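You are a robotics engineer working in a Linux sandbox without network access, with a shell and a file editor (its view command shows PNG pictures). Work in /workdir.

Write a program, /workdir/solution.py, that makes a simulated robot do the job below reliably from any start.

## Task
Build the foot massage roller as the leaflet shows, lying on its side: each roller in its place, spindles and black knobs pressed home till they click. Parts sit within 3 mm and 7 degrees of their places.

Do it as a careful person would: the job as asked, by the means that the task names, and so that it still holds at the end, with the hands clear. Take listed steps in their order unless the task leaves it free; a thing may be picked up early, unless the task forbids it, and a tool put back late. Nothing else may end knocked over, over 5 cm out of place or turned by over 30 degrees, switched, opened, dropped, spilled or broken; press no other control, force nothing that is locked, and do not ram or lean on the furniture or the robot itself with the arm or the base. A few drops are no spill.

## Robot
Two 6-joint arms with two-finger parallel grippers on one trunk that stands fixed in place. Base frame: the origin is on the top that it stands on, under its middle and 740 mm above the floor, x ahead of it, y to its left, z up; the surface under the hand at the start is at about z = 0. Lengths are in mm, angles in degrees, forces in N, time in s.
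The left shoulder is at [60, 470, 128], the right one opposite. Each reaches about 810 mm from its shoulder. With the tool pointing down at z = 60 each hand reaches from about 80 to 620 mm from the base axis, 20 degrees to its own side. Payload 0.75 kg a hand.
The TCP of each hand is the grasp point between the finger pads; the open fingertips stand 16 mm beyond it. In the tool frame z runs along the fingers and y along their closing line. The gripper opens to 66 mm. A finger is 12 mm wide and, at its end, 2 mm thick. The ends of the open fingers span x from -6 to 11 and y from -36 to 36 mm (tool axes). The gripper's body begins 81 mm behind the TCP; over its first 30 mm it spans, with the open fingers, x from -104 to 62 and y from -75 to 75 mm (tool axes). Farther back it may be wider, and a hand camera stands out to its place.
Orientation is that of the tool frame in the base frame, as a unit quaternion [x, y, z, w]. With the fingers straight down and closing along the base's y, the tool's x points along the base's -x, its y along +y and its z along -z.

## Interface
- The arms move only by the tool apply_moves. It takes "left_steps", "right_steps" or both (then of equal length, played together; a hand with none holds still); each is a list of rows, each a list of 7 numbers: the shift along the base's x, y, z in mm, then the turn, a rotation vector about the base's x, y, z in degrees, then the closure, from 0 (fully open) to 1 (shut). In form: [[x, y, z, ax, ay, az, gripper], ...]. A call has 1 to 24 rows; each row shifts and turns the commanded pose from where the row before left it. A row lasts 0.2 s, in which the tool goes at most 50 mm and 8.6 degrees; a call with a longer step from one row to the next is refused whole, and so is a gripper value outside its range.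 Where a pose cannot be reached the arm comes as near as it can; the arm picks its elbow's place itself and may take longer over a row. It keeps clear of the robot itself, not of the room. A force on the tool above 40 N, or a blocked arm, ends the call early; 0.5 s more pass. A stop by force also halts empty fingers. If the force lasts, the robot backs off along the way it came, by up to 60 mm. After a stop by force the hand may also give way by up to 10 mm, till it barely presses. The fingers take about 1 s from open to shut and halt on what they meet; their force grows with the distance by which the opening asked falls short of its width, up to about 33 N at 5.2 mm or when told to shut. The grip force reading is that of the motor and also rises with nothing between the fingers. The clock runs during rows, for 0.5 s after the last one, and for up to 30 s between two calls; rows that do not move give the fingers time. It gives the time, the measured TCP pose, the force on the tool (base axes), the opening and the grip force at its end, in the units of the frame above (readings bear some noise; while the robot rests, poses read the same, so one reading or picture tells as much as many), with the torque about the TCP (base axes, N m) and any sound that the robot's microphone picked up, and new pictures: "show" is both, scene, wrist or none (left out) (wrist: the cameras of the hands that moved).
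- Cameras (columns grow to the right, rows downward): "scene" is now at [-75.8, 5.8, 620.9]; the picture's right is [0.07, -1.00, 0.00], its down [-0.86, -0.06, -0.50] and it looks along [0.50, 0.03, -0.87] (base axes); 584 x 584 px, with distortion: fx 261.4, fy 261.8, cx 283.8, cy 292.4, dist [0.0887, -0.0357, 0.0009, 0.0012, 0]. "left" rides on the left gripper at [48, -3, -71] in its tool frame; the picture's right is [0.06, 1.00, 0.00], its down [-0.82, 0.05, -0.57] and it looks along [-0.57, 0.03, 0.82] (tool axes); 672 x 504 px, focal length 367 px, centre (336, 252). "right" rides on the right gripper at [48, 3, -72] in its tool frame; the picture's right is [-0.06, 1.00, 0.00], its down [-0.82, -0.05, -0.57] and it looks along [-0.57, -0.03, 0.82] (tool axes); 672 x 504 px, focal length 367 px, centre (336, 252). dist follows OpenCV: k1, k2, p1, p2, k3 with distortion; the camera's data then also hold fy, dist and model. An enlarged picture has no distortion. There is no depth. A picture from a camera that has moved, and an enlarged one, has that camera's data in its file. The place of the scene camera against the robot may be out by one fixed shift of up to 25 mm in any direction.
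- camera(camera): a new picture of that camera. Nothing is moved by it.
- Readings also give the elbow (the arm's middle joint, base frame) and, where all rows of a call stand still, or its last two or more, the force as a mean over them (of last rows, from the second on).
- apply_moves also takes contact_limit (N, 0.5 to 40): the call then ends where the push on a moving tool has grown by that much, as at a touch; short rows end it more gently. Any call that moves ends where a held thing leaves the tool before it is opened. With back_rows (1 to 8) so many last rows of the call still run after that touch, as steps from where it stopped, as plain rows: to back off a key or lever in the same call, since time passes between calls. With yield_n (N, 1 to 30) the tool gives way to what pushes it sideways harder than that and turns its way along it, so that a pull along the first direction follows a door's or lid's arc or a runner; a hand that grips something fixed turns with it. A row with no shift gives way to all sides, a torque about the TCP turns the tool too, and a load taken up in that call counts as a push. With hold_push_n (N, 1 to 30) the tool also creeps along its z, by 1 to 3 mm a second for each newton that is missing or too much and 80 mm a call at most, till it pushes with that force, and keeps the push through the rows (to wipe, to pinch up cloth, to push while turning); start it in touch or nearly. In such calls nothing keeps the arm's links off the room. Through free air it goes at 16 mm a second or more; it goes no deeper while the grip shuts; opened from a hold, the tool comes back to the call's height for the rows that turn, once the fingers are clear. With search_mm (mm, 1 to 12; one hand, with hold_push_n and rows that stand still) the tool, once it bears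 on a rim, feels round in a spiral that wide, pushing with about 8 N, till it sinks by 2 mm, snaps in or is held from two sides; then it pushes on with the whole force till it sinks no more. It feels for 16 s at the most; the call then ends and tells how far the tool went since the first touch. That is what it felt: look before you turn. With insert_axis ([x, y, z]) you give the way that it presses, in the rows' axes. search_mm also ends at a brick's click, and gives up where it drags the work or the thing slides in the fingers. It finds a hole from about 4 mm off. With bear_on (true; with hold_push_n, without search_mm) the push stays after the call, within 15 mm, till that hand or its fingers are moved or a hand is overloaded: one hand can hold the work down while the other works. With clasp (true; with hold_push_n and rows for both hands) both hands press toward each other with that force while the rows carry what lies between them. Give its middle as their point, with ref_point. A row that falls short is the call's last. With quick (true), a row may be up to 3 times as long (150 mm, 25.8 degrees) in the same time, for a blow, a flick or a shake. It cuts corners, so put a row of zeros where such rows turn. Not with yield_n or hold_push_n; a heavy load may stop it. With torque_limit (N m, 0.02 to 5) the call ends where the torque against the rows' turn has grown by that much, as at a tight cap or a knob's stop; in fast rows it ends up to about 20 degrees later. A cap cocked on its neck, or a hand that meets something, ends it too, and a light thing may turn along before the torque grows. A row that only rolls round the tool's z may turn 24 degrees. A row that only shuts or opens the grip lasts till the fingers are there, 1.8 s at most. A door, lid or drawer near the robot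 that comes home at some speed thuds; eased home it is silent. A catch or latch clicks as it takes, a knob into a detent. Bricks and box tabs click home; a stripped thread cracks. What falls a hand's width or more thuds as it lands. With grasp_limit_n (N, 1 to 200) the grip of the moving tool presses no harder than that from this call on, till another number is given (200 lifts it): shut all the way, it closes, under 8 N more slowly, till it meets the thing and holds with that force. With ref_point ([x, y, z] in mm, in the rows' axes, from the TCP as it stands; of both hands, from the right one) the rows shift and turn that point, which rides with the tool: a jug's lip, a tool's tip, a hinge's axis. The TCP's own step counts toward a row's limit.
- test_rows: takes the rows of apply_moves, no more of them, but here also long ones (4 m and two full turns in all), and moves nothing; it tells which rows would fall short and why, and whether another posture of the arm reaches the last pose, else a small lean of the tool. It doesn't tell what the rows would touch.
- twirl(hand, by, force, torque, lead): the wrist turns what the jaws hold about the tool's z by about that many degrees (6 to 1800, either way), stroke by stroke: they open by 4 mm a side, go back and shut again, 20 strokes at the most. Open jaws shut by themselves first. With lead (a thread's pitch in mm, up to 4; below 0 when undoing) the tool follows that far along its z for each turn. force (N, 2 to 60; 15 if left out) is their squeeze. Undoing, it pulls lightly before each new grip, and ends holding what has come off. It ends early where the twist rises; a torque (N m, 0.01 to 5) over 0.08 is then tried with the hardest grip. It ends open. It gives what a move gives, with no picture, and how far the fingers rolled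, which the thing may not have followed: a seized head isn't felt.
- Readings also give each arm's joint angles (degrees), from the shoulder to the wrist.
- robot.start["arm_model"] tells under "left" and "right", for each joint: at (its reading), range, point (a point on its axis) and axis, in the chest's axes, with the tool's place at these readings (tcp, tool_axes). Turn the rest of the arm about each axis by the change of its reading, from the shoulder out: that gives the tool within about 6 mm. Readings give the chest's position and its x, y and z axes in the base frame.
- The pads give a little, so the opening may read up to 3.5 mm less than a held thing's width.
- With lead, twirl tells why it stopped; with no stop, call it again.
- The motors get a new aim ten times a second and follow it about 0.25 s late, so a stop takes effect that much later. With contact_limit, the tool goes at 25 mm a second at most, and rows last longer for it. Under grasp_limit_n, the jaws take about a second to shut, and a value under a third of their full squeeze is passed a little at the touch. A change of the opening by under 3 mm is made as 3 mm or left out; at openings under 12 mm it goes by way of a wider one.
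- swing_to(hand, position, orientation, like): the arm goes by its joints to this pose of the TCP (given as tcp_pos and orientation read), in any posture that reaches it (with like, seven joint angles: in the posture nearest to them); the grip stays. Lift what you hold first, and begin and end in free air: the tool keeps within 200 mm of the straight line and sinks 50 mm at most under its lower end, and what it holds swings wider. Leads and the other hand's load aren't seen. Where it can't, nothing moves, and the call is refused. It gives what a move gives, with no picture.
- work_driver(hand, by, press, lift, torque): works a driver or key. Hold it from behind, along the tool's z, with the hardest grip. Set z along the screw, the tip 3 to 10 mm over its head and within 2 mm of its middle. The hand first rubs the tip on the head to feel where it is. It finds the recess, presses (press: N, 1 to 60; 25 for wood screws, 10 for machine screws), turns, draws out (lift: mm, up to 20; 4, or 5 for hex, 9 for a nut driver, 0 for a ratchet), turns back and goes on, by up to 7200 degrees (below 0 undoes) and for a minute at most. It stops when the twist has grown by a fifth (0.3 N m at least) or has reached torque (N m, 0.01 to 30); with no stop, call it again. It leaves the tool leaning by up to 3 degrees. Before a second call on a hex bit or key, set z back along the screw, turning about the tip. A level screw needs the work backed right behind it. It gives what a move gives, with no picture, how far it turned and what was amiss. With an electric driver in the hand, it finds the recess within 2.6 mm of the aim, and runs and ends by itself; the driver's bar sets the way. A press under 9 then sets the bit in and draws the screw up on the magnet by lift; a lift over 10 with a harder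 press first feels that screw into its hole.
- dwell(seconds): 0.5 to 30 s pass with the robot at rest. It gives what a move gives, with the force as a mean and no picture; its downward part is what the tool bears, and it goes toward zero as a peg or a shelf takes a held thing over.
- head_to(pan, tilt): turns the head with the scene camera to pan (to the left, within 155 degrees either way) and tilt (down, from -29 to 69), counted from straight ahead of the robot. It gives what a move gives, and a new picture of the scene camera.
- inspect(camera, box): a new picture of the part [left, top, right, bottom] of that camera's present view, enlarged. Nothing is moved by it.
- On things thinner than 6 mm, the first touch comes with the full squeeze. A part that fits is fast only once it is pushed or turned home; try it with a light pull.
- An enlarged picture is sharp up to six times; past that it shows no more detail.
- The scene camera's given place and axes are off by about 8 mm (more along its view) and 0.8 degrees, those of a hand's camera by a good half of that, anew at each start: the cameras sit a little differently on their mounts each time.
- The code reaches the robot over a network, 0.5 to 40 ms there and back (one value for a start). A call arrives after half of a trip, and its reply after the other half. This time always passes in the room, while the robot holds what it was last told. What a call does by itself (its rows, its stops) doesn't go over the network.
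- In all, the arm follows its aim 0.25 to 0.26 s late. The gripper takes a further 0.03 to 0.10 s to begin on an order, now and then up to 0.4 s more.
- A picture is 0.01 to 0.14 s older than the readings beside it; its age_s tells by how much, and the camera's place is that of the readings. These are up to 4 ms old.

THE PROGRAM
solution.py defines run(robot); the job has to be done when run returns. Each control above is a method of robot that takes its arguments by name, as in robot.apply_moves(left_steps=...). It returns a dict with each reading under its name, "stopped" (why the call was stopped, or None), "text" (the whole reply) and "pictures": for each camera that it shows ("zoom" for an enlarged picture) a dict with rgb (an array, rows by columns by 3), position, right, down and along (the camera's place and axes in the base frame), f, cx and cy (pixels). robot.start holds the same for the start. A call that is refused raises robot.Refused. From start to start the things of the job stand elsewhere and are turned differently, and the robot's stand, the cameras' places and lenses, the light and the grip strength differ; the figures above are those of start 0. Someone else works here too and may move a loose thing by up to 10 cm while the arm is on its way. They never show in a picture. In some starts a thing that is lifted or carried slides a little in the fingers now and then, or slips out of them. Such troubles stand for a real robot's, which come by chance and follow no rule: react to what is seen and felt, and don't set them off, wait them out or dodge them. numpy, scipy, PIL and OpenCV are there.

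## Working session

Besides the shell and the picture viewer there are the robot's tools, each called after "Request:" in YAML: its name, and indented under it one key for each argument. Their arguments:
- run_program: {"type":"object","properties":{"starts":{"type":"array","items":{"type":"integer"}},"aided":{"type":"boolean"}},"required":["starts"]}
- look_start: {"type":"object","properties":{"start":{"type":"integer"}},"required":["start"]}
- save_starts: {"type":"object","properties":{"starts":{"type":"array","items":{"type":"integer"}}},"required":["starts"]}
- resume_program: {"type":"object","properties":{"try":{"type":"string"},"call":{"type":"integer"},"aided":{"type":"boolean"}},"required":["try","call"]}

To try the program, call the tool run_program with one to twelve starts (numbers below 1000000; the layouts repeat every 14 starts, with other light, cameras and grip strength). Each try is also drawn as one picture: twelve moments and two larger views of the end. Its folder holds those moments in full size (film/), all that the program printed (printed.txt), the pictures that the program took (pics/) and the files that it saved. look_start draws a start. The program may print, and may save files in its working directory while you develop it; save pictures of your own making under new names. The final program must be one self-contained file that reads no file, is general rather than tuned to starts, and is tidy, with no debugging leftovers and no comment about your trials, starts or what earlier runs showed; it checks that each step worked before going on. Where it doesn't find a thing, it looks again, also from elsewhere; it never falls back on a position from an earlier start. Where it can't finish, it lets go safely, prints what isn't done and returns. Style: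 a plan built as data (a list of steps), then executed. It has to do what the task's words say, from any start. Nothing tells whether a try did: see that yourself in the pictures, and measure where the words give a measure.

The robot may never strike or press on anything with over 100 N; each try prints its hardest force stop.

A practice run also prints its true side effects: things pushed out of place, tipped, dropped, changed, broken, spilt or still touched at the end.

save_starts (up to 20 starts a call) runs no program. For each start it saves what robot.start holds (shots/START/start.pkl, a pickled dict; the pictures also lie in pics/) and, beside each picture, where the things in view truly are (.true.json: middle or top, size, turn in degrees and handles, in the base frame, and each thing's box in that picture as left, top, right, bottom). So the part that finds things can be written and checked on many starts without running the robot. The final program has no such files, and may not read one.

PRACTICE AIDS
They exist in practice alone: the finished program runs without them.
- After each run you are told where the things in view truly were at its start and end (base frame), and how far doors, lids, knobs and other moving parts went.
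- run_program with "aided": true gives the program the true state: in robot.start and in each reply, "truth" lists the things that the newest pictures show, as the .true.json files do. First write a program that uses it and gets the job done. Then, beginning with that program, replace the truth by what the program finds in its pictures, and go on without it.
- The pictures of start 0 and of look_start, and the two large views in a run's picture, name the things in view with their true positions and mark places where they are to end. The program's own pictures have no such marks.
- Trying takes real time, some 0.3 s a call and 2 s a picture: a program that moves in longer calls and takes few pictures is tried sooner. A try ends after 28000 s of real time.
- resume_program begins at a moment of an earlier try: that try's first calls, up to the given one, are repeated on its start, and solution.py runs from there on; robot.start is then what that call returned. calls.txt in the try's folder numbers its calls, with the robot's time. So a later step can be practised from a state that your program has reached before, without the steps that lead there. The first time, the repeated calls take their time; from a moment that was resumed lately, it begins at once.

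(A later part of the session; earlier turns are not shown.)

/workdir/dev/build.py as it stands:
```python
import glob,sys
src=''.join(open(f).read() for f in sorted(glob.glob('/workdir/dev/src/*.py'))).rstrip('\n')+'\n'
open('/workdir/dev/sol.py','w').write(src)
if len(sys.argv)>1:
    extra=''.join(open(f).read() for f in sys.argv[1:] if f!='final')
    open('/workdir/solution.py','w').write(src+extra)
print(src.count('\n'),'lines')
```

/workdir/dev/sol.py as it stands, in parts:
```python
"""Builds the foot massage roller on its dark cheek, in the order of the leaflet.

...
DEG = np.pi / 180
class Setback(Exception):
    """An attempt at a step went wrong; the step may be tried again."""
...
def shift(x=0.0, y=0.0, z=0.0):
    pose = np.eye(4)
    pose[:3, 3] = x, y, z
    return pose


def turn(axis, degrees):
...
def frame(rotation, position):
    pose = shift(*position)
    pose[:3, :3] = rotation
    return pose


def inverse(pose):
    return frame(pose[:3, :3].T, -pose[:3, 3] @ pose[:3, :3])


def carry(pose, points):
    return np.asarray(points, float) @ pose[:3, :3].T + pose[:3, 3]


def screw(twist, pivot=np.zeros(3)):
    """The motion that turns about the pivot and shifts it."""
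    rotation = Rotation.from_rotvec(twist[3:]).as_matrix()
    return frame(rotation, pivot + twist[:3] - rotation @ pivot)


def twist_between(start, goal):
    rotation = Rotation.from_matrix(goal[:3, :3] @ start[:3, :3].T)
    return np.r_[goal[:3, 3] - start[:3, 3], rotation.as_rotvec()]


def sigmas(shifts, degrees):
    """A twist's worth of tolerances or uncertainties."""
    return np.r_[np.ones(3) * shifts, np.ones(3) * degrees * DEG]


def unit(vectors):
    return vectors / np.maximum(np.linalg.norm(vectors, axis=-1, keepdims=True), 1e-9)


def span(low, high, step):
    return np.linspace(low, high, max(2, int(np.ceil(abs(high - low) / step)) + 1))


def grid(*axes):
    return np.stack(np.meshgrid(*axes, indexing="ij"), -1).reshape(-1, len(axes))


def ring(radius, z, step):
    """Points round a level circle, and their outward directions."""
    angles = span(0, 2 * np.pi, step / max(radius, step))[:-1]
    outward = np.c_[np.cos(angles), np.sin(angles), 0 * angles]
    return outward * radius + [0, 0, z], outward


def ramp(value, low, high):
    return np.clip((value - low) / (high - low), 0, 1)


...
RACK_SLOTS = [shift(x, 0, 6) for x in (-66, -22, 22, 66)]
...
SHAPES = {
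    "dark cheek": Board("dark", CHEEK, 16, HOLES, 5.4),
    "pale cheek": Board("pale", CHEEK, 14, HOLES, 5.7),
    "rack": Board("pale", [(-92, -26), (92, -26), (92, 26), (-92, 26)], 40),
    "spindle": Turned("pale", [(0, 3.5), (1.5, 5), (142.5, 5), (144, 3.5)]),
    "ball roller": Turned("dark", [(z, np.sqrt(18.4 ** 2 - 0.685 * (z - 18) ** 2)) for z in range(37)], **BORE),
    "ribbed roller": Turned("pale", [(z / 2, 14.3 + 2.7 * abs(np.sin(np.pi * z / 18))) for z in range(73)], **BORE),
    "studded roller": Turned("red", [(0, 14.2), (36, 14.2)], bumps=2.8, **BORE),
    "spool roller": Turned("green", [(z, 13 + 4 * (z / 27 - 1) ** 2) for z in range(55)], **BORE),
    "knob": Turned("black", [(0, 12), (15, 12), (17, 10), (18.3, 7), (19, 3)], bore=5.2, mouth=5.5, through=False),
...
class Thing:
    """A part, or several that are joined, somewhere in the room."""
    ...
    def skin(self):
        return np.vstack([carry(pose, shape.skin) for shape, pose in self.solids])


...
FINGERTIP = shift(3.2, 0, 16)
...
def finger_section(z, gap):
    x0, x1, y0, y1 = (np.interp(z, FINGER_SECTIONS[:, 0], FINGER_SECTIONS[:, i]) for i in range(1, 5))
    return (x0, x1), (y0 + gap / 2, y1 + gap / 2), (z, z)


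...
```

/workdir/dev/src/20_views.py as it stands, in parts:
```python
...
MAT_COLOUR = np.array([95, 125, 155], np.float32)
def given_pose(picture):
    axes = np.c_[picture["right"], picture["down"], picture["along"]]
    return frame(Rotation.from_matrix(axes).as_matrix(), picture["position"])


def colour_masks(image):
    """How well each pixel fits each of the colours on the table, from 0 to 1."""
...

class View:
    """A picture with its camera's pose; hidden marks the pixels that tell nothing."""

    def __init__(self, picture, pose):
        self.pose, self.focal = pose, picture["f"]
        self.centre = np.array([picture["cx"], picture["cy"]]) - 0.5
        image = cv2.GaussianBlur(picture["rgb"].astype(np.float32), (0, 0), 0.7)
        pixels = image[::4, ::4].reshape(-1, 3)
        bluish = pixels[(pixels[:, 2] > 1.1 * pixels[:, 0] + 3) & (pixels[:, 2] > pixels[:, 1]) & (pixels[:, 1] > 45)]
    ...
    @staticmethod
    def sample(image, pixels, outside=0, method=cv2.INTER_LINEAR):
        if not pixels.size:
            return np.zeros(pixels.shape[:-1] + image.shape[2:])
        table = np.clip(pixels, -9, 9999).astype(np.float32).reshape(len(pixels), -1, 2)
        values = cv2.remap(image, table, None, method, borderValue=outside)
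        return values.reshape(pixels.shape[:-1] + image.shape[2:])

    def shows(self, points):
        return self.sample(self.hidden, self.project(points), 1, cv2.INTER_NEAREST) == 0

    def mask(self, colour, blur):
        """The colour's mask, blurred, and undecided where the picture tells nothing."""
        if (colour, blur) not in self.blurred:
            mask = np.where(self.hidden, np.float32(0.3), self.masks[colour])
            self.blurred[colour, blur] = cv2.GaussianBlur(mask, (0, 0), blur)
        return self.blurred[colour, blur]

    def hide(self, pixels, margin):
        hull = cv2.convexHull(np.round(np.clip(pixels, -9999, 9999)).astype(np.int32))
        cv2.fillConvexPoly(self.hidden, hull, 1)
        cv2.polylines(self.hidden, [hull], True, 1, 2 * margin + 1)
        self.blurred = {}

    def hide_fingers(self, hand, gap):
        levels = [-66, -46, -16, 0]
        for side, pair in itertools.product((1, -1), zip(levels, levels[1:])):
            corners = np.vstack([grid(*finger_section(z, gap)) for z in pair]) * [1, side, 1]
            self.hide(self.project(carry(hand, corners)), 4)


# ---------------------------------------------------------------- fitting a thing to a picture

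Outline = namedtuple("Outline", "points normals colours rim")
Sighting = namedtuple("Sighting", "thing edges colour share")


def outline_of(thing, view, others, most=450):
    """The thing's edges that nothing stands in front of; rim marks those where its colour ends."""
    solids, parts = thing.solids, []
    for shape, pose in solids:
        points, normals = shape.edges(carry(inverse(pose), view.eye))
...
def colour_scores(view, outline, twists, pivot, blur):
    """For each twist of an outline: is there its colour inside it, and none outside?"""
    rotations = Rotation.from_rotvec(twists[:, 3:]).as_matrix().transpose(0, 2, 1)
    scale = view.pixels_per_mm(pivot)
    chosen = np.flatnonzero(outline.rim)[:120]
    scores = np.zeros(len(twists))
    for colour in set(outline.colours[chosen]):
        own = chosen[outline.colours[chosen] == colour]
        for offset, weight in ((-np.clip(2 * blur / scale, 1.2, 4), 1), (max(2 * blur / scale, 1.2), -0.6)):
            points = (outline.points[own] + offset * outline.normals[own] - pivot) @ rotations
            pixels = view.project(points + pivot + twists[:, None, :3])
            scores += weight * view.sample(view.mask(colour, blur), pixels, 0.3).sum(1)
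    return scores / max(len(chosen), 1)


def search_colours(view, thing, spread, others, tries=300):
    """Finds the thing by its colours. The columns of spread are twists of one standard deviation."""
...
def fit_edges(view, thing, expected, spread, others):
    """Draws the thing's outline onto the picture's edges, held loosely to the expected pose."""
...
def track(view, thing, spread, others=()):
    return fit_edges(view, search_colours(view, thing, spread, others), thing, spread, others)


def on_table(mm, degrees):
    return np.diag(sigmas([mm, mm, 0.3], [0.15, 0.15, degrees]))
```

View /workdir/dev/m1.png

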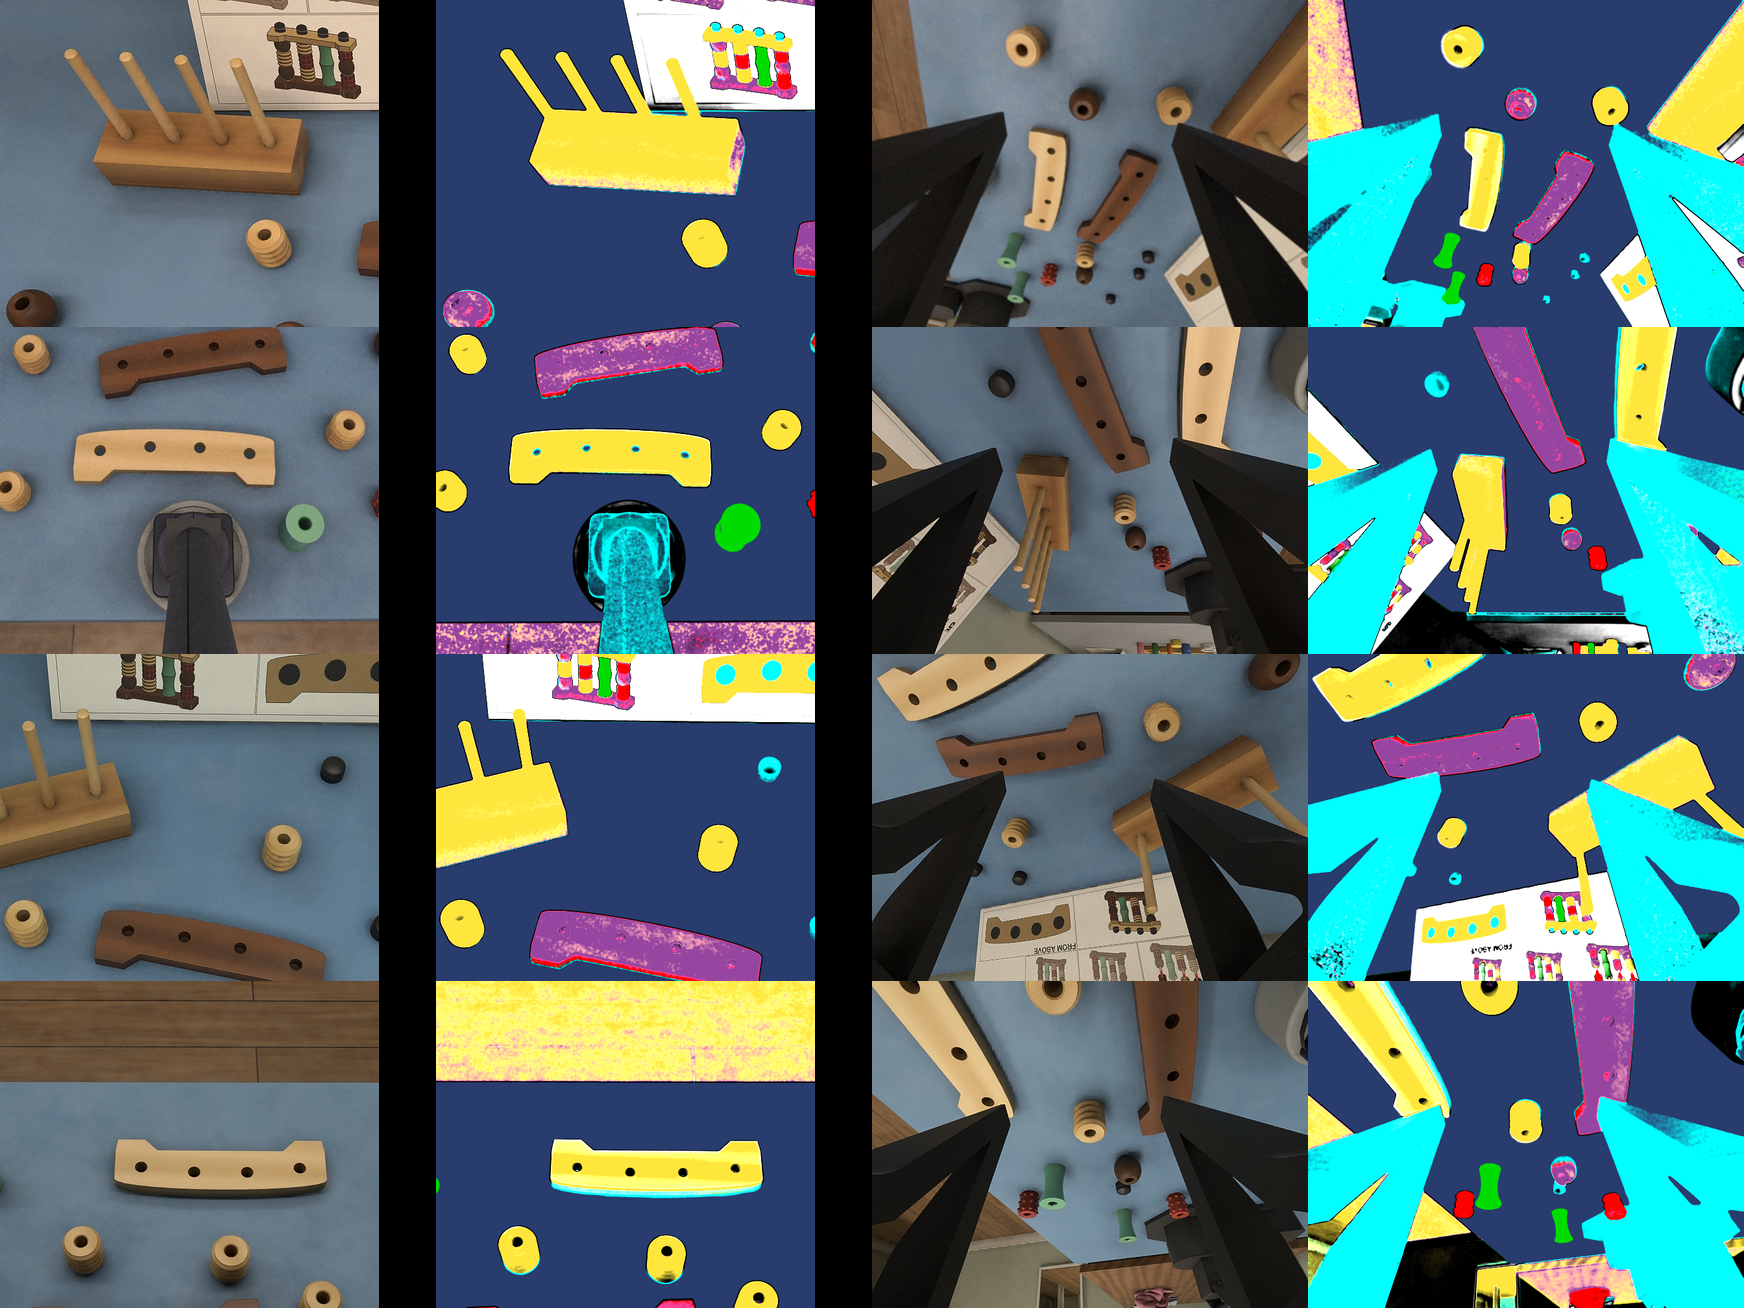

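```bash
cd /workdir && cat dev/exp/e3.py; echo ------; cat runs/018_start5/printed.txt | cut -c1-170 | head -70; python3 -c "
import pickle
s=pickle.load(open('shots/5/start.pkl','rb'));print([k for k in s]);print(s['arm_model']['left'] if 'arm_model' in s else '');print(s['pictures'].keys())" | cut -c1-1500
```

```text
HOLES=np.array([[213.93,68.44,16],[228.29,20.22,16],[237.74,-28.9,16],[242.22,-78.93,16]])
K=np.array([4,5,5,1,1,1.])/D
def goto(A,p,R,**kw):
    A.go(p,R,**kw)
    if np.linalg.norm(A.pose()[0]-p)>5: A.go(p,R)
def sink(A,H,Rt,tip,z0,z1,st=3):
    z=z0
    while z>z1:
        z=max(z1,z-st);A.nudge(H+[0,0,z],Rt,tip,(.5,.5,1,1,1,2));A.state('sink %.0f '%z+str(A.err(H,Rt,tip)[:3]))
def press(A,top,Rt):
    tip=np.array([3.2,0,16])
    A.g=1;goto(A,top+[0,0,25]-Rt@tip,Rt);A.grip(1);A.go(top+[0,0,6]-Rt@tip,Rt);print(A.settle(top+[0,0,3],Rt,tip));sink(A,top,Rt,tip,3,-1,4)
    lag=A.lag.copy();aim=A.q+A.lag;a0=aim.copy()
    for F in range(4,36,4):
        J=jac(A.h,A.q,tip);d=J[:3].T@[0,0,-4]/1000/K
        A.lag=aim-A.q;aim=aim+d;r=A.send([aim]);A.state('press %d '%F+str(A.err(top,Rt,tip)[:3]))
        if r['stopped'] or 'click' in r['text']: print([(k,v) for k,v in r.items() if 'click' in str(v)and k!='text' or 'click' in k]);break
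    A.lag=aim-A.q;A.send([aim+(a0-aim)*k/4 for k in(1,2,3,4)]);A.lag=lag;A.state('ease')
    goto(A,top+[0,0,35]-Rt@tip,Rt)
def run(robot):
    log=[];L=Arm(robot,'left',log);R=Arm(robot,'right',log);AS=(L,R)
    P=robot.head_to(pan=0,tilt=64)['pictures']['scene']
    S=[np.array([329.7,307.2])+44*k*np.array([-0.259,-0.966]) for k in range(4)]
    for k,col,t in((3,1,0),(2,0,0),(1,2,14)):
        z=115;Rt=toolR(-105,t);s=S[k]
        L.g=0.4;goto(L,[*s,200],Rt);L.settle(np.r_[s,175],Rt,tol=(1,1,3,1,1,2))
        L.go([*s,z],Rt,step=15);L.settle(np.r_[s,z],Rt)
        L.grip(1);p,B=L.pose();tip=B.T@(np.r_[s,6]-p)
        L.go(p+[0,0,55],B,step=8);L.go(p+[0,0,55]+[-50,15,0],B);pic(robot,AS,'left')
        H=HOLES[col];Rt=toolR(-75,t)
        L.go([260,130,p[2]+55],Rt);goto(L,H+[0,0,45]-Rt@tip,Rt);L.go(H+[0,0,8]-Rt@tip,Rt,step=15)
        for t_ in range(8):
            Ht=H+np.r_[np.random.default_rng(t_).normal(0,0.7,2)*(t_>1),0]
            print('COL',col,L.settle(Ht+[0,0,2.5],Rt,tip));pic(robot,AS,'left')
            sink(L,Ht,Rt,tip,2.5,-5,4)
            if L.err(H,Rt,tip)[2]>2: break
            L.go(H+[0,0,8]-Rt@tip,Rt)
        sink(L,H,Rt,tip,-5,-11,3)
        L.grip(0.6);L.state('open');p,B=L.pose();goto(L,[*p[:2],185],B,step=15)
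        press(L,H+[0,0,133.5],toolR(-75,t+5 if t else 0));pic(robot,AS,'scene',box(P,H+[0,0,50],220))
        L.go([280,160,230],toolR(-75))
    pic(robot,AS,'scene',box(P,[230,0,80],300))
    pickle.dump((log,PICS),open('log.pkl','wb'))
------
COL 1 (2, array([ 0.33, -0.32, -0.11, -0.08, -0.56,  0.21]))
sink -2 [ 0.44 -0.13  1.71] [230.17  18.94 122.06] F [-2.6  3.9  1.7] gap 8.6 27.3 []
sink -5 [-0.54  2.01  3.74] [230.99  17.4  120.04] F [-0.1 -1.   3.6] gap 8.6 26.7 []
sink -8 [ 0.44 -0.32  8.69] [230.59  18.27 115.06] F [-3.3  4.   1.1] gap 8.6 26.6 []
sink -11 [ 0.72 -0.95 10.77] [230.58  18.42 112.96] F [-4.2  7.3  0.7] gap 8.6 27.3 []
open [230.7   18.34 113.05] F [-0.3  0.4 -0.2] gap 26.6 0.0 []
(14, array([ 0.56, -0.04,  0.87,  0.26,  0.06,  0.17]))
sink -1 [-0.37  0.07 -0.28] [229.42  17.07 165.79] F [-0.9  1.2  4.2] gap 0.0 21.5 []
press 4 [-0.26 -0.15 -0.22] [229.32  17.27 165.72] F [-1.6  5.2  4.3] gap 0.0 20.9 []
press 8 [-0.59 -0.44 -0.09] [229.63  17.53 165.59] F [-2.6  6.6  7.8] gap 0.0 20.9 []
ODD {'heard': 'snap'}
press 12 [-0.83  0.43  0.85] [229.85  16.66 164.65] F [-3.1  5.9  9.9] gap 0.0 21.2 []
press 16 [-0.95  0.43  0.84] [229.96  16.66 164.66] F [-1.5  2.6 14.6] gap 0.0 20.9 []
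press 20 [-1.26  0.57  0.85] [230.26  16.54 164.65] F [ 1.7 -4.3 20.8] gap 0.0 21.2 []
press 24 [-1.3   0.65  0.84] [230.28  16.45 164.66] F [ 1.  -4.  25.8] gap 0.0 21.5 []
press 28 [-1.33  0.85  0.84] [230.31  16.28 164.66] F [ 2.3 -7.9 30.6] gap 0.0 21.5 []
press 32 [-1.32  1.01  0.92] [230.3   16.12 164.58] F [ 2.7 -9.7 34.5] gap 0.0 21.3 []
ease [229.69  17.73 164.83] F [-1.3  4.1  1.1] gap 0.0 21.6 []
COL 0 (3, array([-0.  ,  0.  ,  0.36, -0.62,  0.03, -0.03]))
sink -2 [-0.65  1.92  0.89] [214.11  67.67 124.2 ] F [-1.6  0.   3. ] gap 8.6 27.0 []
sink -5 [-0.18 -0.46  5.2 ] [214.15  68.66 119.9 ] F [-0.1  2.   2.5] gap 8.6 26.5 []
sink -8 [-0.61  0.93  8.37] [214.61  67.32 116.73] F [-0.4  0.2  2.5] gap 8.6 26.7 []
sink -11 [-0.11  0.03 10.66] [214.47  67.38 114.43] F [-3.5  9.4  2.2] gap 8.6 27.1 []
open [214.47  67.46 114.51] F [ 1.5 -3.1  0.6] gap 26.6 0.1 []
(4, array([ 0.19, -0.09, -0.74, -0.67, -0.23,  0.27]))
sink -1 [-0.02  0.6  -0.42] [214.86  64.51 165.86] F [-1.3  4.1  1.7] gap 0.0 21.2 []
press 4 [-0.12  1.04 -0.21] [214.96  64.09 165.66] F [ 2.1 -5.2 10.4] gap 0.0 21.2 []
press 8 [-0.97  1.48 -0.01] [215.75  63.69 165.47] F [ 3.1 -8.4 15.3] gap 0.0 21.0 []
ODD {'heard': 'snap'}
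press 12 [-0.29  0.42  1.03] [215.08  64.69 164.43] F [-0.1  1.7 12.2] gap 0.0 21.1 []
press 16 [-0.35  0.67  1.12] [215.13  64.5  164.34] F [ 2.8 -6.1 20.9] gap 0.0 21.1 []
press 20 [-0.13  0.34  1.12] [214.93  64.8  164.34] F [-1.4  4.  18.5] gap 0.0 21.2 []
press 24 [-0.22  0.51  1.11] [215.01  64.64 164.35] F [-0.4  0.6 24.3] gap 0.0 21.2 []
press 28 [-0.02  0.07  1.12] [214.81  65.05 164.33] F [-3.1  6.5 21.9] gap 0.0 20.9 []
press 32 [-0.2   0.3   1.22] [215.    64.84 164.24] F [-0.7  3.5 29.3] gap 0.0 21.2 []
ease [214.72  65.4  164.8 ] F [-2.3  7.1  0.9] gap 0.0 21.2 []
COL 2 (7, array([-0.05,  0.37,  0.3 ,  0.2 , -0.58, -1.28]))
sink -2 [-0.4  -0.66  0.64] [238.41 -29.07 123.47] F [-2.4  5.5  1.1] gap 8.6 26.7 []
sink -5 [-0.12 -0.02  5.51] [238.67 -30.02 118.6 ] F [-2.   5.1  1.7] gap 8.6 27.1 []
sink -8 [-0.16  1.06  7.77] [238.57 -30.64 116.34] F [ 0.7 -3.2  4.5] gap 8.6 27.2 []
sink -11 [-0.37 -0.41 10.78] [238.62 -30.1  113.32] F [-2.   3.7  1.2] gap 8.6 27.1 []
open [238.62 -30.1  113.32] F [ 0.  -0.4 -0.4] gap 26.6 0.0 []
(1, array([ 0.23,  0.29, -1.19,  0.48,  0.08,  0.2 ]))
sink -1 [ 1.02 -0.28 -1.4 ] [236.23 -26.5  167.07] F [-1.4  7.6  0.5] gap 0.0 21.0 []
press 4 [ 1.17 -0.84 -1.2 ] [236.1  -25.98 166.88] F [-2.   4.5  5.5] gap 0.0 21.6 []
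press 8 [ 1.78 -2.14 -0.95] [235.54 -24.78 166.64] F [-2.9  9.4  7.5] gap 0.0 21.2 []
press 12 [ 1.87 -2.15 -0.86] [235.45 -24.79 166.55] F [-1.4  3.3 12.8] gap 0.0 21.4 []
ODD {'heard': 'snap'}
press 16 [ 2.37 -2.05  0.43] [234.99 -24.91 165.26] F [ 0.   0.3 15.5] gap 0.0 21.2 []
press 20 [ 2.57 -2.06  0.74] [234.79 -24.91 164.96] F [ 1.6 -3.7 20.8] gap 0.0 21.6 []
press 24 [ 2.62 -2.07  0.83] [234.71 -24.92 164.87] F [ 1.5 -2.6 22.9] gap 0.0 21.3 []
press 28 [ 3.56 -3.63  1.46] [233.83 -23.5  164.26] F [-0.9  2.2 23.5] gap 0.0 21.4 []
press 32 [  8.51 -14.9   43.03] [229.51 -13.93 122.78] F [ 0.1 -0.9  3.6] gap 0.0 20.9 []
ease [233.85 -25.38 147.68] F [-0.4 -0.1 -5.9] gap 0.0 21.3 []
['stopped', 'text', 'time_s', 'left_tcp_pos', 'left_orientation', 'left_ft_force', 'left_moment', 'left_finger_gap', 'left_finger_force', 'left_joint angles', 'left_elbow', 'right_tcp_pos', 'right_orientation', 'right_ft_force', 'right_moment', 'right_finger_gap', 'right_finger_force', 'right_joint angles', 'right_elbow', 'chest position', 'chest axes', 'head pan, tilt', 'pictures', 'arm_model']
{'at': [0.17, -3.88, 0.0, 92.78, -0.14, 92.24, -0.02], 'range': [[-175.0, 175.0], [-104.0, 70.0], [0.0, 0.0], [2.0, 178.0], [-175.0, 175.0], [-105.0, 126.0], [-175.0, 175.0]], 'point': [[60.0, 470.0, -48.0], [60.0, 470.0, 0.0], [60.0, 470.0, 0.0], [99.1, 469.9, 303.4], [299.1, 469.3, 307.2], [399.1, 469.0, 309.1], [397.0, 469.2, 204.4]], 'axis': [[0.0, 0.0, -1.0], [0.003, 1.0, 0.0], [0.0, 0.0, 0.0], [0.003, 1.0, 0.0], [-0.9998, 0.003, -0.0192], [0.003, 1.0, 0.0025], [0.0199, -0.0025, 0.9998]], 'slides': [False, False, False, False, False, False, False], 'tcp': [395.2, 469.5, 109.4], 'tool_axes': [[-0.9998, 0.0024, 0.0191], [0.0025, 1.0, 0.0025], [-0.0191, 0.0025, -0.9998]]}
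dict_keys(['scene', 'right', 'left'])
```

```bash
cd /workdir && python3 - <<'E'
import re
s=open('dev/src/20_views.py').read()
old=s[s.index('class View:'):s.index('# ---------------------------------------------------------------- fitting')]
new='''def sample(image, pixels, outside=0, method=cv2.INTER_LINEAR):
    if not pixels.size:
        return np.zeros(pixels.shape[:-1] + image.shape[2:])
    table = np.clip(pixels, -9, 9999).astype(np.float32).reshape(len(pixels), -1, 2)
    return cv2.remap(image, table, None, method, borderValue=outside).reshape(pixels.shape[:-1] + image.shape[2:])


def paint_hull(mask, pixels, value, margin=0):
    hull = cv2.convexHull(np.round(np.clip(pixels, -9999, 9999)).astype(np.int32))
    cv2.fillConvexPoly(mask, hull, value)
    cv2.polylines(mask, [hull], True, value, 2 * margin + 1)


def balanced(rgb):
    """The picture with its exposure and colour cast set right by the table's mat."""
    image = rgb.astype(np.float32)
    pixels = cv2.blur(image, (4, 4))[::4, ::4].reshape(-1, 3)
    bluish = pixels[(pixels[:, 2] > 1.1 * pixels[:, 0] + 3) & (pixels[:, 2] > pixels[:, 1]) & (pixels[:, 1] > 45)]
    return image * (MAT_COLOUR / np.median(bluish, 0) if len(bluish) > 100 else 1)


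class Lens:
    """A camera without distortion at some pose; hidden marks the pixels that tell nothing."""

    def __init__(self, picture, pose):
        self.pose, self.focal = pose, picture["f"]
        self.centre = np.array([picture["cx"], picture["cy"]]) - 0.5
        self.hidden = np.zeros(picture["rgb"].shape[:2], np.uint8)

    @property
    def eye(self):
        return self.pose[:3, 3]

    def project(self, points):
        local = (points - self.eye) @ self.pose[:3, :3]
        return local[..., :2] / np.maximum(local[..., 2:], 1e-3) * self.focal + self.centre

    def pixel_rates(self, points, pivot=np.zeros(3)):
        """How the pixels of the points answer a twist about the pivot."""
        local = (points - self.eye) @ self.pose[:3, :3]
        across = self.pose[:3, :2].T - (local[:, :2] / local[:, 2:])[..., None] * self.pose[:3, 2]
        rates = across * (self.focal / local[:, 2])[:, None, None]
        return np.concatenate([rates, np.cross((points - pivot)[:, None], rates)], 2)

    def at_height(self, pixels, z):
        rays = np.c_[(pixels - self.centre) / self.focal, np.ones(len(pixels))] @ self.pose[:3, :3].T
        return self.eye + rays * (self.eye[2] - z) / np.maximum(-rays[:, 2:], 0.05)

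    def pixels_per_mm(self, point):
        return self.focal / max((point - self.eye) @ self.pose[:3, 2], 20)

    def shows(self, points):
        return sample(self.hidden, self.project(points), 1, cv2.INTER_NEAREST) == 0

    def hide_fingers(self, hand, gap):
        levels = [-66, -46, -16, 0]
        for side, pair in itertools.product((1, -1), zip(levels, levels[1:])):
            corners = np.vstack([grid(*finger_section(z, gap)) for z in pair]) * [1, side, 1]
            paint_hull(self.hidden, self.project(carry(hand, corners)), 1, 4)


class View(Lens):
    """A picture, sorted into colours."""

    def __init__(self, picture, pose):
        super().__init__(picture, pose)
        self.image = cv2.GaussianBlur(balanced(picture["rgb"]), (0, 0), 0.7)
        self.masks = colour_masks(cv2.GaussianBlur(self.image, (0, 0), 0.8))
        self.blurred = {}

    def mask(self, colour, blur):
        """The colour's mask, blurred, and undecided where the picture tells nothing."""
        if (colour, blur) not in self.blurred:
            mask = np.where(self.hidden, np.float32(0.3), self.masks[colour])
            self.blurred[colour, blur] = cv2.GaussianBlur(mask, (0, 0), blur)
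        return self.blurred[colour, blur]


'''
s=s.replace(old,new).replace('view.sample(','sample(')
open('dev/src/20_views.py','w').write(s)
E
cat > dev/src/30_arm.py <<'E'

# ---------------------------------------------------------------- the arms

UPPER_ARM, FOREARM, WRIST_TO_TCP = np.array([59.55, 0, 300]), 300.0, 199.8
FULL_GAP = 66.0
JOINT_FRICTION = np.array([0.37, 0.62, 0.43, 0.14, 0.15, 0.28]) * DEG  # how far a joint trails its aim
JOINT_SCATTER = np.array([0.10, 0.14, 0.16, 0.11, 0.08, 0.18]) * DEG
JOINT_STIFFNESS = np.array([4, 5, 5, 1, 1, 1]) * 1000 / DEG  # N mm / rad
LAG_TRUST = np.array([0.5, 0.55, 0.6, 0.35, 0.35, 0.45])
JOINT_SETS = [list(joints) for n in range(1, 7) for joints in itertools.combinations(range(6), n)]
# What the readings may be off by: joint zeros, joints giving under weight, the camera's mount, the arm's foot.
ARM_ERRORS = np.r_[np.array([1.5, 1.5, 1.5, 3, 2, 3]) * DEG, np.full(6, 0.25 * DEG), sigmas(5, 0.5), [1.5] * 3]


class Linkage:
    """The geometry of one arm, and the errors of its readings as far as they are known."""

    def __init__(self, side, start):
        self.side, self.inward = side, -1 if side == "left" else 1
        self.shoulder = np.array([60, -470 * self.inward, start["chest position"][2]])
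        self.errors = np.zeros(len(ARM_ERRORS))
        self.picture = start["pictures"][side]
        self.mount = inverse(self.chain(self.angles_read(start))[0]) @ given_pose(self.picture)

    def chain(self, angles):
        """The pose of the TCP as the motors reckon it, and a point on each joint's axis, and the axes."""
        pose, points, axes = np.eye(4), [], []
        links = (self.shoulder, (0, 0, 0), UPPER_ARM, (0, 0, FOREARM), (0, 0, 0), (0, 0, 0))
        for link, axis, angle in zip(links, "zyyzyz", angles):
            pose = pose @ shift(*link) @ turn(axis, angle / DEG)
            points.append(pose[:3, 3])
            axes.append(pose[:3, "xyz".index(axis)])
        return pose @ shift(z=WRIST_TO_TCP), np.array(points), np.array(axes)

    def rates(self, angles, pivot):
        """The twist about the pivot that each joint makes."""
        _, points, axes = self.chain(angles)
        return np.c_[np.cross(axes, pivot - points), axes].T

    def angles_read(self, reply):
        """The joint angles, made finer by the other readings."""
        signs = [self.inward, 1, 1, self.inward, 1, self.inward]
        angles = np.delete(reply[f"{self.side}_joint angles"], 2) * signs * DEG
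        tcp, points, _ = self.chain(angles)
        read = frame(Rotation.from_quat(reply[f"{self.side}_orientation"]).as_matrix(), reply[f"{self.side}_tcp_pos"])
        rates = np.vstack([np.eye(6), self.rates(angles, tcp[:3, 3]), self.rates(angles, points[2])[:3] * (np.arange(6) < 2)])
        misses = np.r_[np.zeros(6), twist_between(tcp, read), reply[f"{self.side}_elbow"] - points[2]]
        noise = np.r_[np.full(6, 0.03 * DEG), sigmas(0.06, 0.04), [0.1] * 3]
        return angles + np.linalg.lstsq(rates / noise[:, None], misses / noise, rcond=None)[0]

    def weight_torques(self, angles):
        tcp, points, axes = self.chain(angles)
        masses = ((0.8, (points[1] + points[2]) / 2, 1), (0.75, (points[2] + points[3]) / 2, 2),
                  (0.75, points[3] + 75 * tcp[:3, 2], 5))
        return sum((axes[:, 1] * (place - points)[:, 0] - axes[:, 0] * (place - points)[:, 1])
                   * (np.arange(6) <= last) * mass * 0.00981 for mass, place, last in masses)

    def bend(self, angles):
        return self.errors[:6] + self.errors[6:12] * self.weight_torques(angles)

    def hand_at(self, angles):
        return shift(*self.errors[18:]) @ self.chain(angles + self.bend(angles))[0] @ FINGERTIP

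    @property
    def camera_on_hand(self):
        return inverse(FINGERTIP) @ self.mount @ screw(self.errors[12:18])

    def camera_rates(self, angles):
        """The twist of the camera, about the origin, that each of the errors makes."""
        joints = self.rates(angles + self.bend(angles), -self.errors[18:])
        camera = self.hand_at(angles) @ self.camera_on_hand
        axes = camera[:3, :3]
        mount = np.block([[axes, np.cross(camera[:3, 3], axes.T).T], [0 * axes, axes]])
        return np.c_[joints, joints * self.weight_torques(angles), mount, np.eye(6, 3)]

    def solve(self, hands):
        """Joint readings for one or many poses of the hand, without the give under weight."""
        tcp = hands @ inverse(FINGERTIP)
        x, y, z = np.moveaxis(tcp[..., :3, 3] - WRIST_TO_TCP * tcp[..., :3, 2] - self.shoulder - self.errors[18:], -1, 0)
        upper, crook = np.linalg.norm(UPPER_ARM), np.arctan2(UPPER_ARM[0], UPPER_ARM[2])
        elbow = np.arccos(np.clip((x * x + y * y + z * z - upper ** 2 - FOREARM ** 2) / (2 * upper * FOREARM), -1, 1))
        lean = np.arctan2(np.hypot(x, y), z) - np.arctan2(FOREARM * np.sin(elbow), upper + FOREARM * np.cos(elbow))
        swing, pitch = np.arctan2(y, x), lean + elbow
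        along = np.stack([np.sin(pitch) * np.cos(swing), np.sin(pitch) * np.sin(swing), np.cos(pitch)], -1)
        side = np.stack([-np.sin(swing), np.cos(swing), 0 * swing], -1)
        rest = np.stack([np.cross(side, along), side, along], -2) @ tcp[..., :3, :3]
        return np.stack([swing, lean - crook, elbow + crook, np.arctan2(rest[..., 1, 2], rest[..., 0, 2]),
                         np.arccos(np.clip(rest[..., 2, 2], -1, 1)),
                         np.arctan2(rest[..., 2, 1], -rest[..., 2, 0])], -1) - self.errors[:6]

    def angles_for(self, hand):
        angles = self.solve(hand)
        return angles - self.errors[6:12] * self.weight_torques(angles)

    def strain(self, hands, slack=0.0):
        """How awkward the poses are for the arm; infinite where they are out of its reach."""
        swing, lean, elbow, roll, flex, spin = np.moveaxis(self.solve(hands), -1, 0) / DEG
        inward = swing * self.inward
        spare = np.min([74.5 - inward, inward + 55, 62 - lean, lean + 90, elbow - 36, 160 - elbow,
                        105 - abs(roll), flex - 22, 121 - flex, 166 - abs(spin)], 0)
        strain = sum(np.maximum(excess, 0) ** 2 for excess in (
            (inward - 70) / 5, (70 - elbow) / 16, (elbow - 135) / 15, (abs(roll) - 30) / 50,
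            (55 - flex) / 20, (flex - 110) / 10, (abs(spin) - 60) / 90))
        return np.where(spare + slack > 0, strain, np.inf)

    def forearm_skin(self, hand):
        _, points, axes = self.chain(self.solve(hand) + self.errors[:6])
        line = np.linspace(points[2], points[3], 20)
        return np.vstack([line + axes[2] * aside - [0, 0, 35] for aside in (-30, -15, 0, 15, 30)])


class Arm(Linkage):
    """Moves one arm. Its joints are soft, so it keeps count of how far each trails its aim."""

    def __init__(self, robot, side):
        super().__init__(side, robot.start)
        self.robot, self.lag, self.closure = robot, np.zeros(6), 0.0
        self.load = None  # the thing in the fingers, in the hand's frame
        self.take_readings(robot.start)

    def take_readings(self, reply):
        self.angles = self.angles_read(reply)
        self.gap = reply[f"{self.side}_finger_gap"]
        self.push = reply[f"{self.side}_ft_force"][2]
        self.heard = reply.get("heard") or ""

    @property
    def hand(self):
        return self.hand_at(self.angles)

    @property
    def aim(self):
        return self.angles + self.lag

    def send(self, aims, **limits):
        """Leads the joints' aims through these angles; a stop on the way is a setback."""
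        rows, last = [], self.aim
        for aim in aims:
            size = twist_between(self.chain(last)[0], self.chain(aim)[0]) / sigmas(40, 7)
            pieces = int(max(np.linalg.norm(size[:3]), np.linalg.norm(size[3:]))) + 1
            poses = [self.chain(angles)[0] for angles in np.linspace(last, aim, pieces + 1)]
            rows += [twist_between(a, b) / sigmas(1, 1) for a, b in zip(poses, poses[1:])]
            last = aim
        rows = [[*map(float, row), self.closure] for row in rows + [np.zeros(6)]]
        before = expected = self.angles
        for aim in aims:
            expected = np.clip(expected, aim - JOINT_FRICTION, aim + JOINT_FRICTION)
        for first in range(0, len(rows), 24):
            reply = self.robot.apply_moves(**{f"{self.side}_steps": rows[first:first + 24]}, **limits)
            self.take_readings(reply)
            if reply["stopped"]:
                self.lag = np.zeros(6)
                raise Setback(f"the {self.side} arm was stopped: {reply['stopped']}")
        trust = 0.8 if abs(self.angles - before).max() > 3 * DEG else LAG_TRUST
        self.lag = last - self.angles + trust * (self.angles - expected)

    def follow(self, hands, **limits):
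        path = [self.angles] + [self.angles_for(hand) for hand in hands]
        aims, lag = [], self.lag
        for a, b in zip(path, path[1:]):
            lag = np.where(abs(b - a) > 0.1 * DEG, np.sign(b - a) * JOINT_FRICTION, lag)
            aims.append(b + lag)
        self.send(aims, **limits)

    def line(self, goal, step=20, **limits):
        start = self.hand
        way = twist_between(start, goal)
        count = int(max(np.linalg.norm(way[:3]) / step, np.linalg.norm(way[3:]) / (5 * DEG))) + 1
        hands = np.array([screw(way * (k + 1) / count, start[:3, 3]) @ start for k in range(count)])
        if np.isinf(self.strain(hands[-1], 4)):
            raise Setback("that is out of the arm's reach")
        self.follow(hands, **limits)

    def miss(self, goal, point=(0, 0, 0)):
        return twist_between(self.hand @ shift(*point), goal @ shift(*point))

    def nudge(self, goal, point, tolerance):
        """One small step toward the goal. Each joint that moves adds scatter, so it moves only those worth it."""
        miss = self.miss(goal, point) / tolerance
        rates = self.rates(self.angles + self.errors[:6], carry(self.hand, point)) / tolerance[:, None]

        def outcome(joints):
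            used = rates[:, joints]
            turns = np.linalg.solve(used.T @ used + np.eye(len(joints)) / (3 * DEG) ** 2, used.T @ miss)
            reverses = np.sign(turns) * self.lag[joints] < 0.3 * JOINT_FRICTION[joints]
            scatter = used * JOINT_SCATTER[joints] * np.where(reverses, 1.2, 1)
            return ((used @ turns - miss) ** 2).sum() + (scatter ** 2).sum(), joints, turns

        _, joints, turns = min(map(outcome, JOINT_SETS), key=lambda result: result[0])
        aim = self.angles + np.clip(self.lag, -0.6 * JOINT_FRICTION, 0.6 * JOINT_FRICTION)
        aim[joints] = self.angles[joints] + turns + np.sign(turns) * JOINT_FRICTION[joints]
        self.send([aim])

    def settle(self, goal, tolerance, point=(0, 0, 0), tries=14):
        """Brings a point of the hand within tolerance of where the goal puts it."""
        for attempt in range(tries):
            if np.all(abs(self.miss(goal, point)) < tolerance * (1 + attempt / tries)):
                return
            self.nudge(goal, point, tolerance)

    def grip(self, gap):
        self.closure = float(np.clip(1 - gap / FULL_GAP, 0, 1))
        self.send([self.aim])

    def lens(self):
        lens = Lens(self.picture, self.hand @ self.camera_on_hand)
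        lens.hide_fingers(self.hand, self.gap)
        return lens

    def look(self):
        lens = self.lens()
        view = View(self.robot.camera(camera=self.side)["pictures"][self.side], lens.pose)
        view.hidden = lens.hidden
        return view


def pointing(heading, tilt=0.0):
    """A hand that points down, its camera looking along the heading, and tilted that way."""
    return turn("z", heading) @ turn("y", 180 - tilt)

E
cat > dev/src/40_survey.py <<'E'

# ---------------------------------------------------------------- finding the things on the table

SMALL_PARTS = ["ball roller", "ribbed roller", "studded roller", "spool roller", "knob"]
ROBOT_FEET = [((0, 0), 62), ((60, 470), 105), ((60, -470), 105), ((-70, 470), 130), ((-70, -470), 130)]


class SceneCamera:
    """The head's camera, turned to the table for good, and the error of its given pose."""

    def __init__(self, robot):
        self.robot, self.error = robot, np.zeros(6)
        self.whole = robot.head_to(pan=0, tilt=64)["pictures"]["scene"]
        self.given = given_pose(self.whole)

    @property
    def pose(self):
        return screw(self.error, self.given[:3, 3]) @ self.given

    def zoom(self, point, half):
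        """An enlarged picture round the point, that many pixels to each side."""
        whole = self.whole
        matrix = np.array([[whole["f"], 0, whole["cx"]], [0, whole["fy"], whole["cy"]], [0, 0, 1]])
        local = carry(inverse(self.pose), [point])
        middle = cv2.projectPoints(local, np.zeros(3), np.zeros(3), matrix, np.array(whole["dist"]))[0].ravel()
        middle = np.clip(middle, half, np.array(whole["rgb"].shape[1::-1]) - half).astype(int)
        box = [int(v) for v in np.r_[middle - half, middle + half]]
        return self.robot.inspect(camera="scene", box=box)["pictures"]["zoom"]

    def close_up(self, thing):
        reach = np.linalg.norm(thing.skin - thing.middle, axis=1).max() + 20
        half = int(max(50, reach * Lens(self.whole, self.pose).pixels_per_mm(thing.middle)))
        return View(self.zoom(thing.middle, half), self.pose)

    def overview(self):
        """Both halves of the table, joined into one picture."""
        joined = {"f": 560, "cx": 600, "cy": 260, "rgb": np.zeros((620, 1200, 3), np.float32)}
        for y, columns in ((330, slice(0, 600)), (-330, slice(600, 1200))):
            half = self.zoom((130, y, 0), 152)
            scale = joined["f"] / half["f"]
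            offset = [joined[key] - 0.5 - scale * (half[key] - 0.5) for key in ("cx", "cy")]
            warped = cv2.warpAffine(balanced(half["rgb"]), np.c_[np.eye(2) * scale, offset], (1200, 620))
            joined["rgb"][:, columns] = warped[:, columns]
        return View(joined, self.pose)


def large_blobs(mask, least):
    """The pixels of a mask's blobs that have at least that share of the largest one's area."""
    _, labels, stats, _ = cv2.connectedComponentsWithStats(cv2.erode(np.uint8(mask > 0.5), np.ones((3, 3))))
    areas = np.r_[0, stats[1:, cv2.CC_STAT_AREA]]
    return np.argwhere((areas >= max(least * areas.max(), 400))[labels])[:, ::-1]


def open_table(view):
    """The pixels in which parts may be looked for, and points all over the leaflet."""
    table = np.zeros_like(view.hidden)
    mat = large_blobs(view.masks["mat"], 0.1)
    if not len(mat):
        raise Setback("the table is not in sight")
    paint_hull(table, mat, 1, 4)
    white = large_blobs(view.masks["white"] * (1 - view.masks["pale"]) * table, 0.15)
    leaflet = np.zeros((0, 3))
    if len(white):
        paint_hull(table, white, 0, 4)
        corners = cv2.approxPolyDP(cv2.convexHull(white.astype(np.int32)), 6, True)[:, 0]
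        corners = view.at_height(corners, 0)
        a, b = min(zip(corners, np.roll(corners, 1, 0)),
                   key=lambda side: np.linalg.norm(side[0] + side[1]) - 4 * min(np.linalg.norm(side[0] - side[1]), 250))
        back = unit(np.cross([0, 0, 1], b - a))
        back *= np.sign(back @ a)
        along, depth = grid(span(-10, np.linalg.norm(b - a) + 10, 1.5), span(-2, 200, 1.5)).T[..., None]
        leaflet = a + along * unit(b - a) + depth * back + np.minimum(depth * 1.8 + 5, 330) * [0, 0, 1]
    for foot, radius in ROBOT_FEET:
        paint_hull(table, view.project(np.vstack([ring(radius, z, 10)[0] for z in (0, 50)]) + [*foot, 0]), 0)
    paint_hull(table, view.project(grid([-90, 30], [-40, 40], [50, 450])), 0)
    return table, leaflet


def blobs_like(view, table, shape):
    """Where blobs of the shape's colour lie, the thickest first, and which way each stretches."""
    mask = cv2.morphologyEx(np.uint8(view.masks[shape.colour] * table > 0.4), cv2.MORPH_CLOSE, np.ones((3, 3)))
    cv2.drawContours(mask, cv2.findContours(mask, cv2.RETR_EXTERNAL, cv2.CHAIN_APPROX_SIMPLE)[0], -1, 1, -1)
    size = np.sort(shape.high - shape.low)
    pixels = np.argwhere(mask)[:, ::-1]
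    points = view.at_height(pixels, size[0] / 2)
    thickness = cv2.distanceTransform(mask, cv2.DIST_L2, 3)[mask > 0] * ((points - view.eye) @ view.pose[:3, 2]) / view.focal
    left = thickness > 0.24 * size[1]
    while left.any():
        middle = deepest = points[np.argmax(thickness * left)]
        for _ in range(1 if size[2] < 100 else 4):
            near = np.linalg.norm(points - middle, axis=1) < 0.6 * size[2]
            middle = points[near].mean(0)
        stretch = np.linalg.eigh(np.cov(points[near, :2].T))[1][:, 1]
        yield middle, np.arctan2(stretch[1], stretch[0]) / DEG
        left &= ~near & (np.linalg.norm(points - deepest, axis=1) > 0.3 * size[2])


def ways_to_rest(kind, middle, stretch):
    """The poses in which a part may rest there, the usual ones first, with how loosely each is known."""
    shape = SHAPES[kind]
    place = shift(*middle[:2])
    if isinstance(shape, Board):
        return [(place @ turn("z", stretch + half), on_table(15, 8)) for half in (0, 180)]
    lying = shift(z=shape.high[0]) @ turn("y", 90) @ shift(z=-shape.height / 2)
    if kind == "spindle":
        return [(place @ turn("z", stretch) @ lying, on_table(15, 8))]
    poses = [place] + [place @ turn("z", stretch + a) @ lying for a in range(0, 180 if shape.bore else 360, 30)]
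    if not shape.bore:
        poses.append(place @ shift(z=shape.height) @ turn("y", 180))
    return [(pose, on_table(4, 12 * (abs(pose[2, 2]) < 0.5))) for pose in poses]


def merit(sighting):
    return (sighting.edges + sighting.colour) / 2 * ramp(sighting.share, 0.1, 0.3)


def identify(view, kind, middle, stretch, others, enough=0.75):
    """The best fit of a part at that place, however it rests."""
    fits = []
    for pose, spread in ways_to_rest(kind, middle, stretch):
        fits.append(track(view, Thing(kind, pose), spread, others))
        if fits[0].edges > enough and len(fits) == 1 and isinstance(SHAPES[kind], Turned):
            break
    return max(fits, key=lambda fit: merit(fit) + 0.04 * (fit.thing.pose[2, 2] > 0.9))


def cross_off(view, table, thing):
    for shape, pose in thing.solids:
        paint_hull(table, view.project(carry(pose, shape.skin[::3])), 0, 1)


def find_large(view, table, kind, known, others):
    """Finds a cheek or the rack: where it was, or else anywhere."""
    fits = [track(view, known, on_table(3, 1), others)] if known else []
    if not fits or merit(fits[0]) < 0.7:
        if known:
            fits.append(fit_edges(view, *[search_colours(view, known, on_table(45, 20), others, 3000)] * 2,
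                                  on_table(3, 1), others))
        if not known or len(known.pieces) == 1:
            blobs = itertools.islice(blobs_like(view, table, SHAPES[kind]), 5)
            fits += [identify(view, kind, middle, stretch, others) for middle, stretch in blobs]
    best = max(fits, key=merit, default=None)
    return best.thing if best and merit(best) > 0.5 else None


def find_things(view, table, work, rack, pale, wanted):
    """Everything on the table. wanted tells how many loose parts of each kind there have to be."""
    found = []
    for kind, known in (("dark cheek", work), ("pale cheek", pale), ("rack", rack)):
        thing = find_large(view, table, kind, known, found) if wanted[kind] else None
        if thing:
            cross_off(view, table, thing)
            found.append(thing)
    racks = [thing for thing in found if thing.kind == "rack"]
    slots = [Thing("spindle", rack.pose @ slot) for rack in racks for slot in RACK_SLOTS]
    fits = [track(view, spindle, on_table(1, 0), found) for spindle in slots]
    spindles = [fit.thing for fit in sorted(fits, key=merit, reverse=True) if merit(fit) > 0.5][:wanted["spindle"]]
    for thing in spindles:
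        cross_off(view, table, thing)
    found += spindles
    for kind in SMALL_PARTS + ["spindle"]:
        missing = wanted[kind] - sum(thing.kind == kind for thing in found)
        blobs = list(itertools.islice(blobs_like(view, table, SHAPES[kind]), missing + 3)) if missing else []
        fits = [identify(view, kind, middle, stretch, found, 0.55) for middle, stretch in blobs]
        for fit in sorted(fits, key=merit, reverse=True):
            apart = all(np.linalg.norm(fit.thing.middle - other.middle) > 16 for other in found)
            if missing and apart and merit(fit) > 0.45:
                cross_off(view, table, fit.thing)
                found.append(fit.thing)
                missing -= 1
    return found

E
python3 dev/build.py; cat > dev/exp/f1.py <<'E'


def run(robot):
    import pickle
    arms=[Arm(robot,s) for s in ('left','right')]
    for a in arms:
        h=a.hand;a.line(shift(z=max(0,240-h[2,3]))@h,30)
        g=shift(300,-450*a.inward,244)@pointing(5*a.inward)
        a.line(g,30);a.line(g,30)
    c=SceneCamera(robot)
    P=[c.zoom((130,y,0),152) for y in(330,-330)]
    pickle.dump((robot.start,c.whole,P),open('log.pkl','wb'))
E
python3 dev/build.py dev/exp/f1.py
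```

```text
884 lines
884 lines
```

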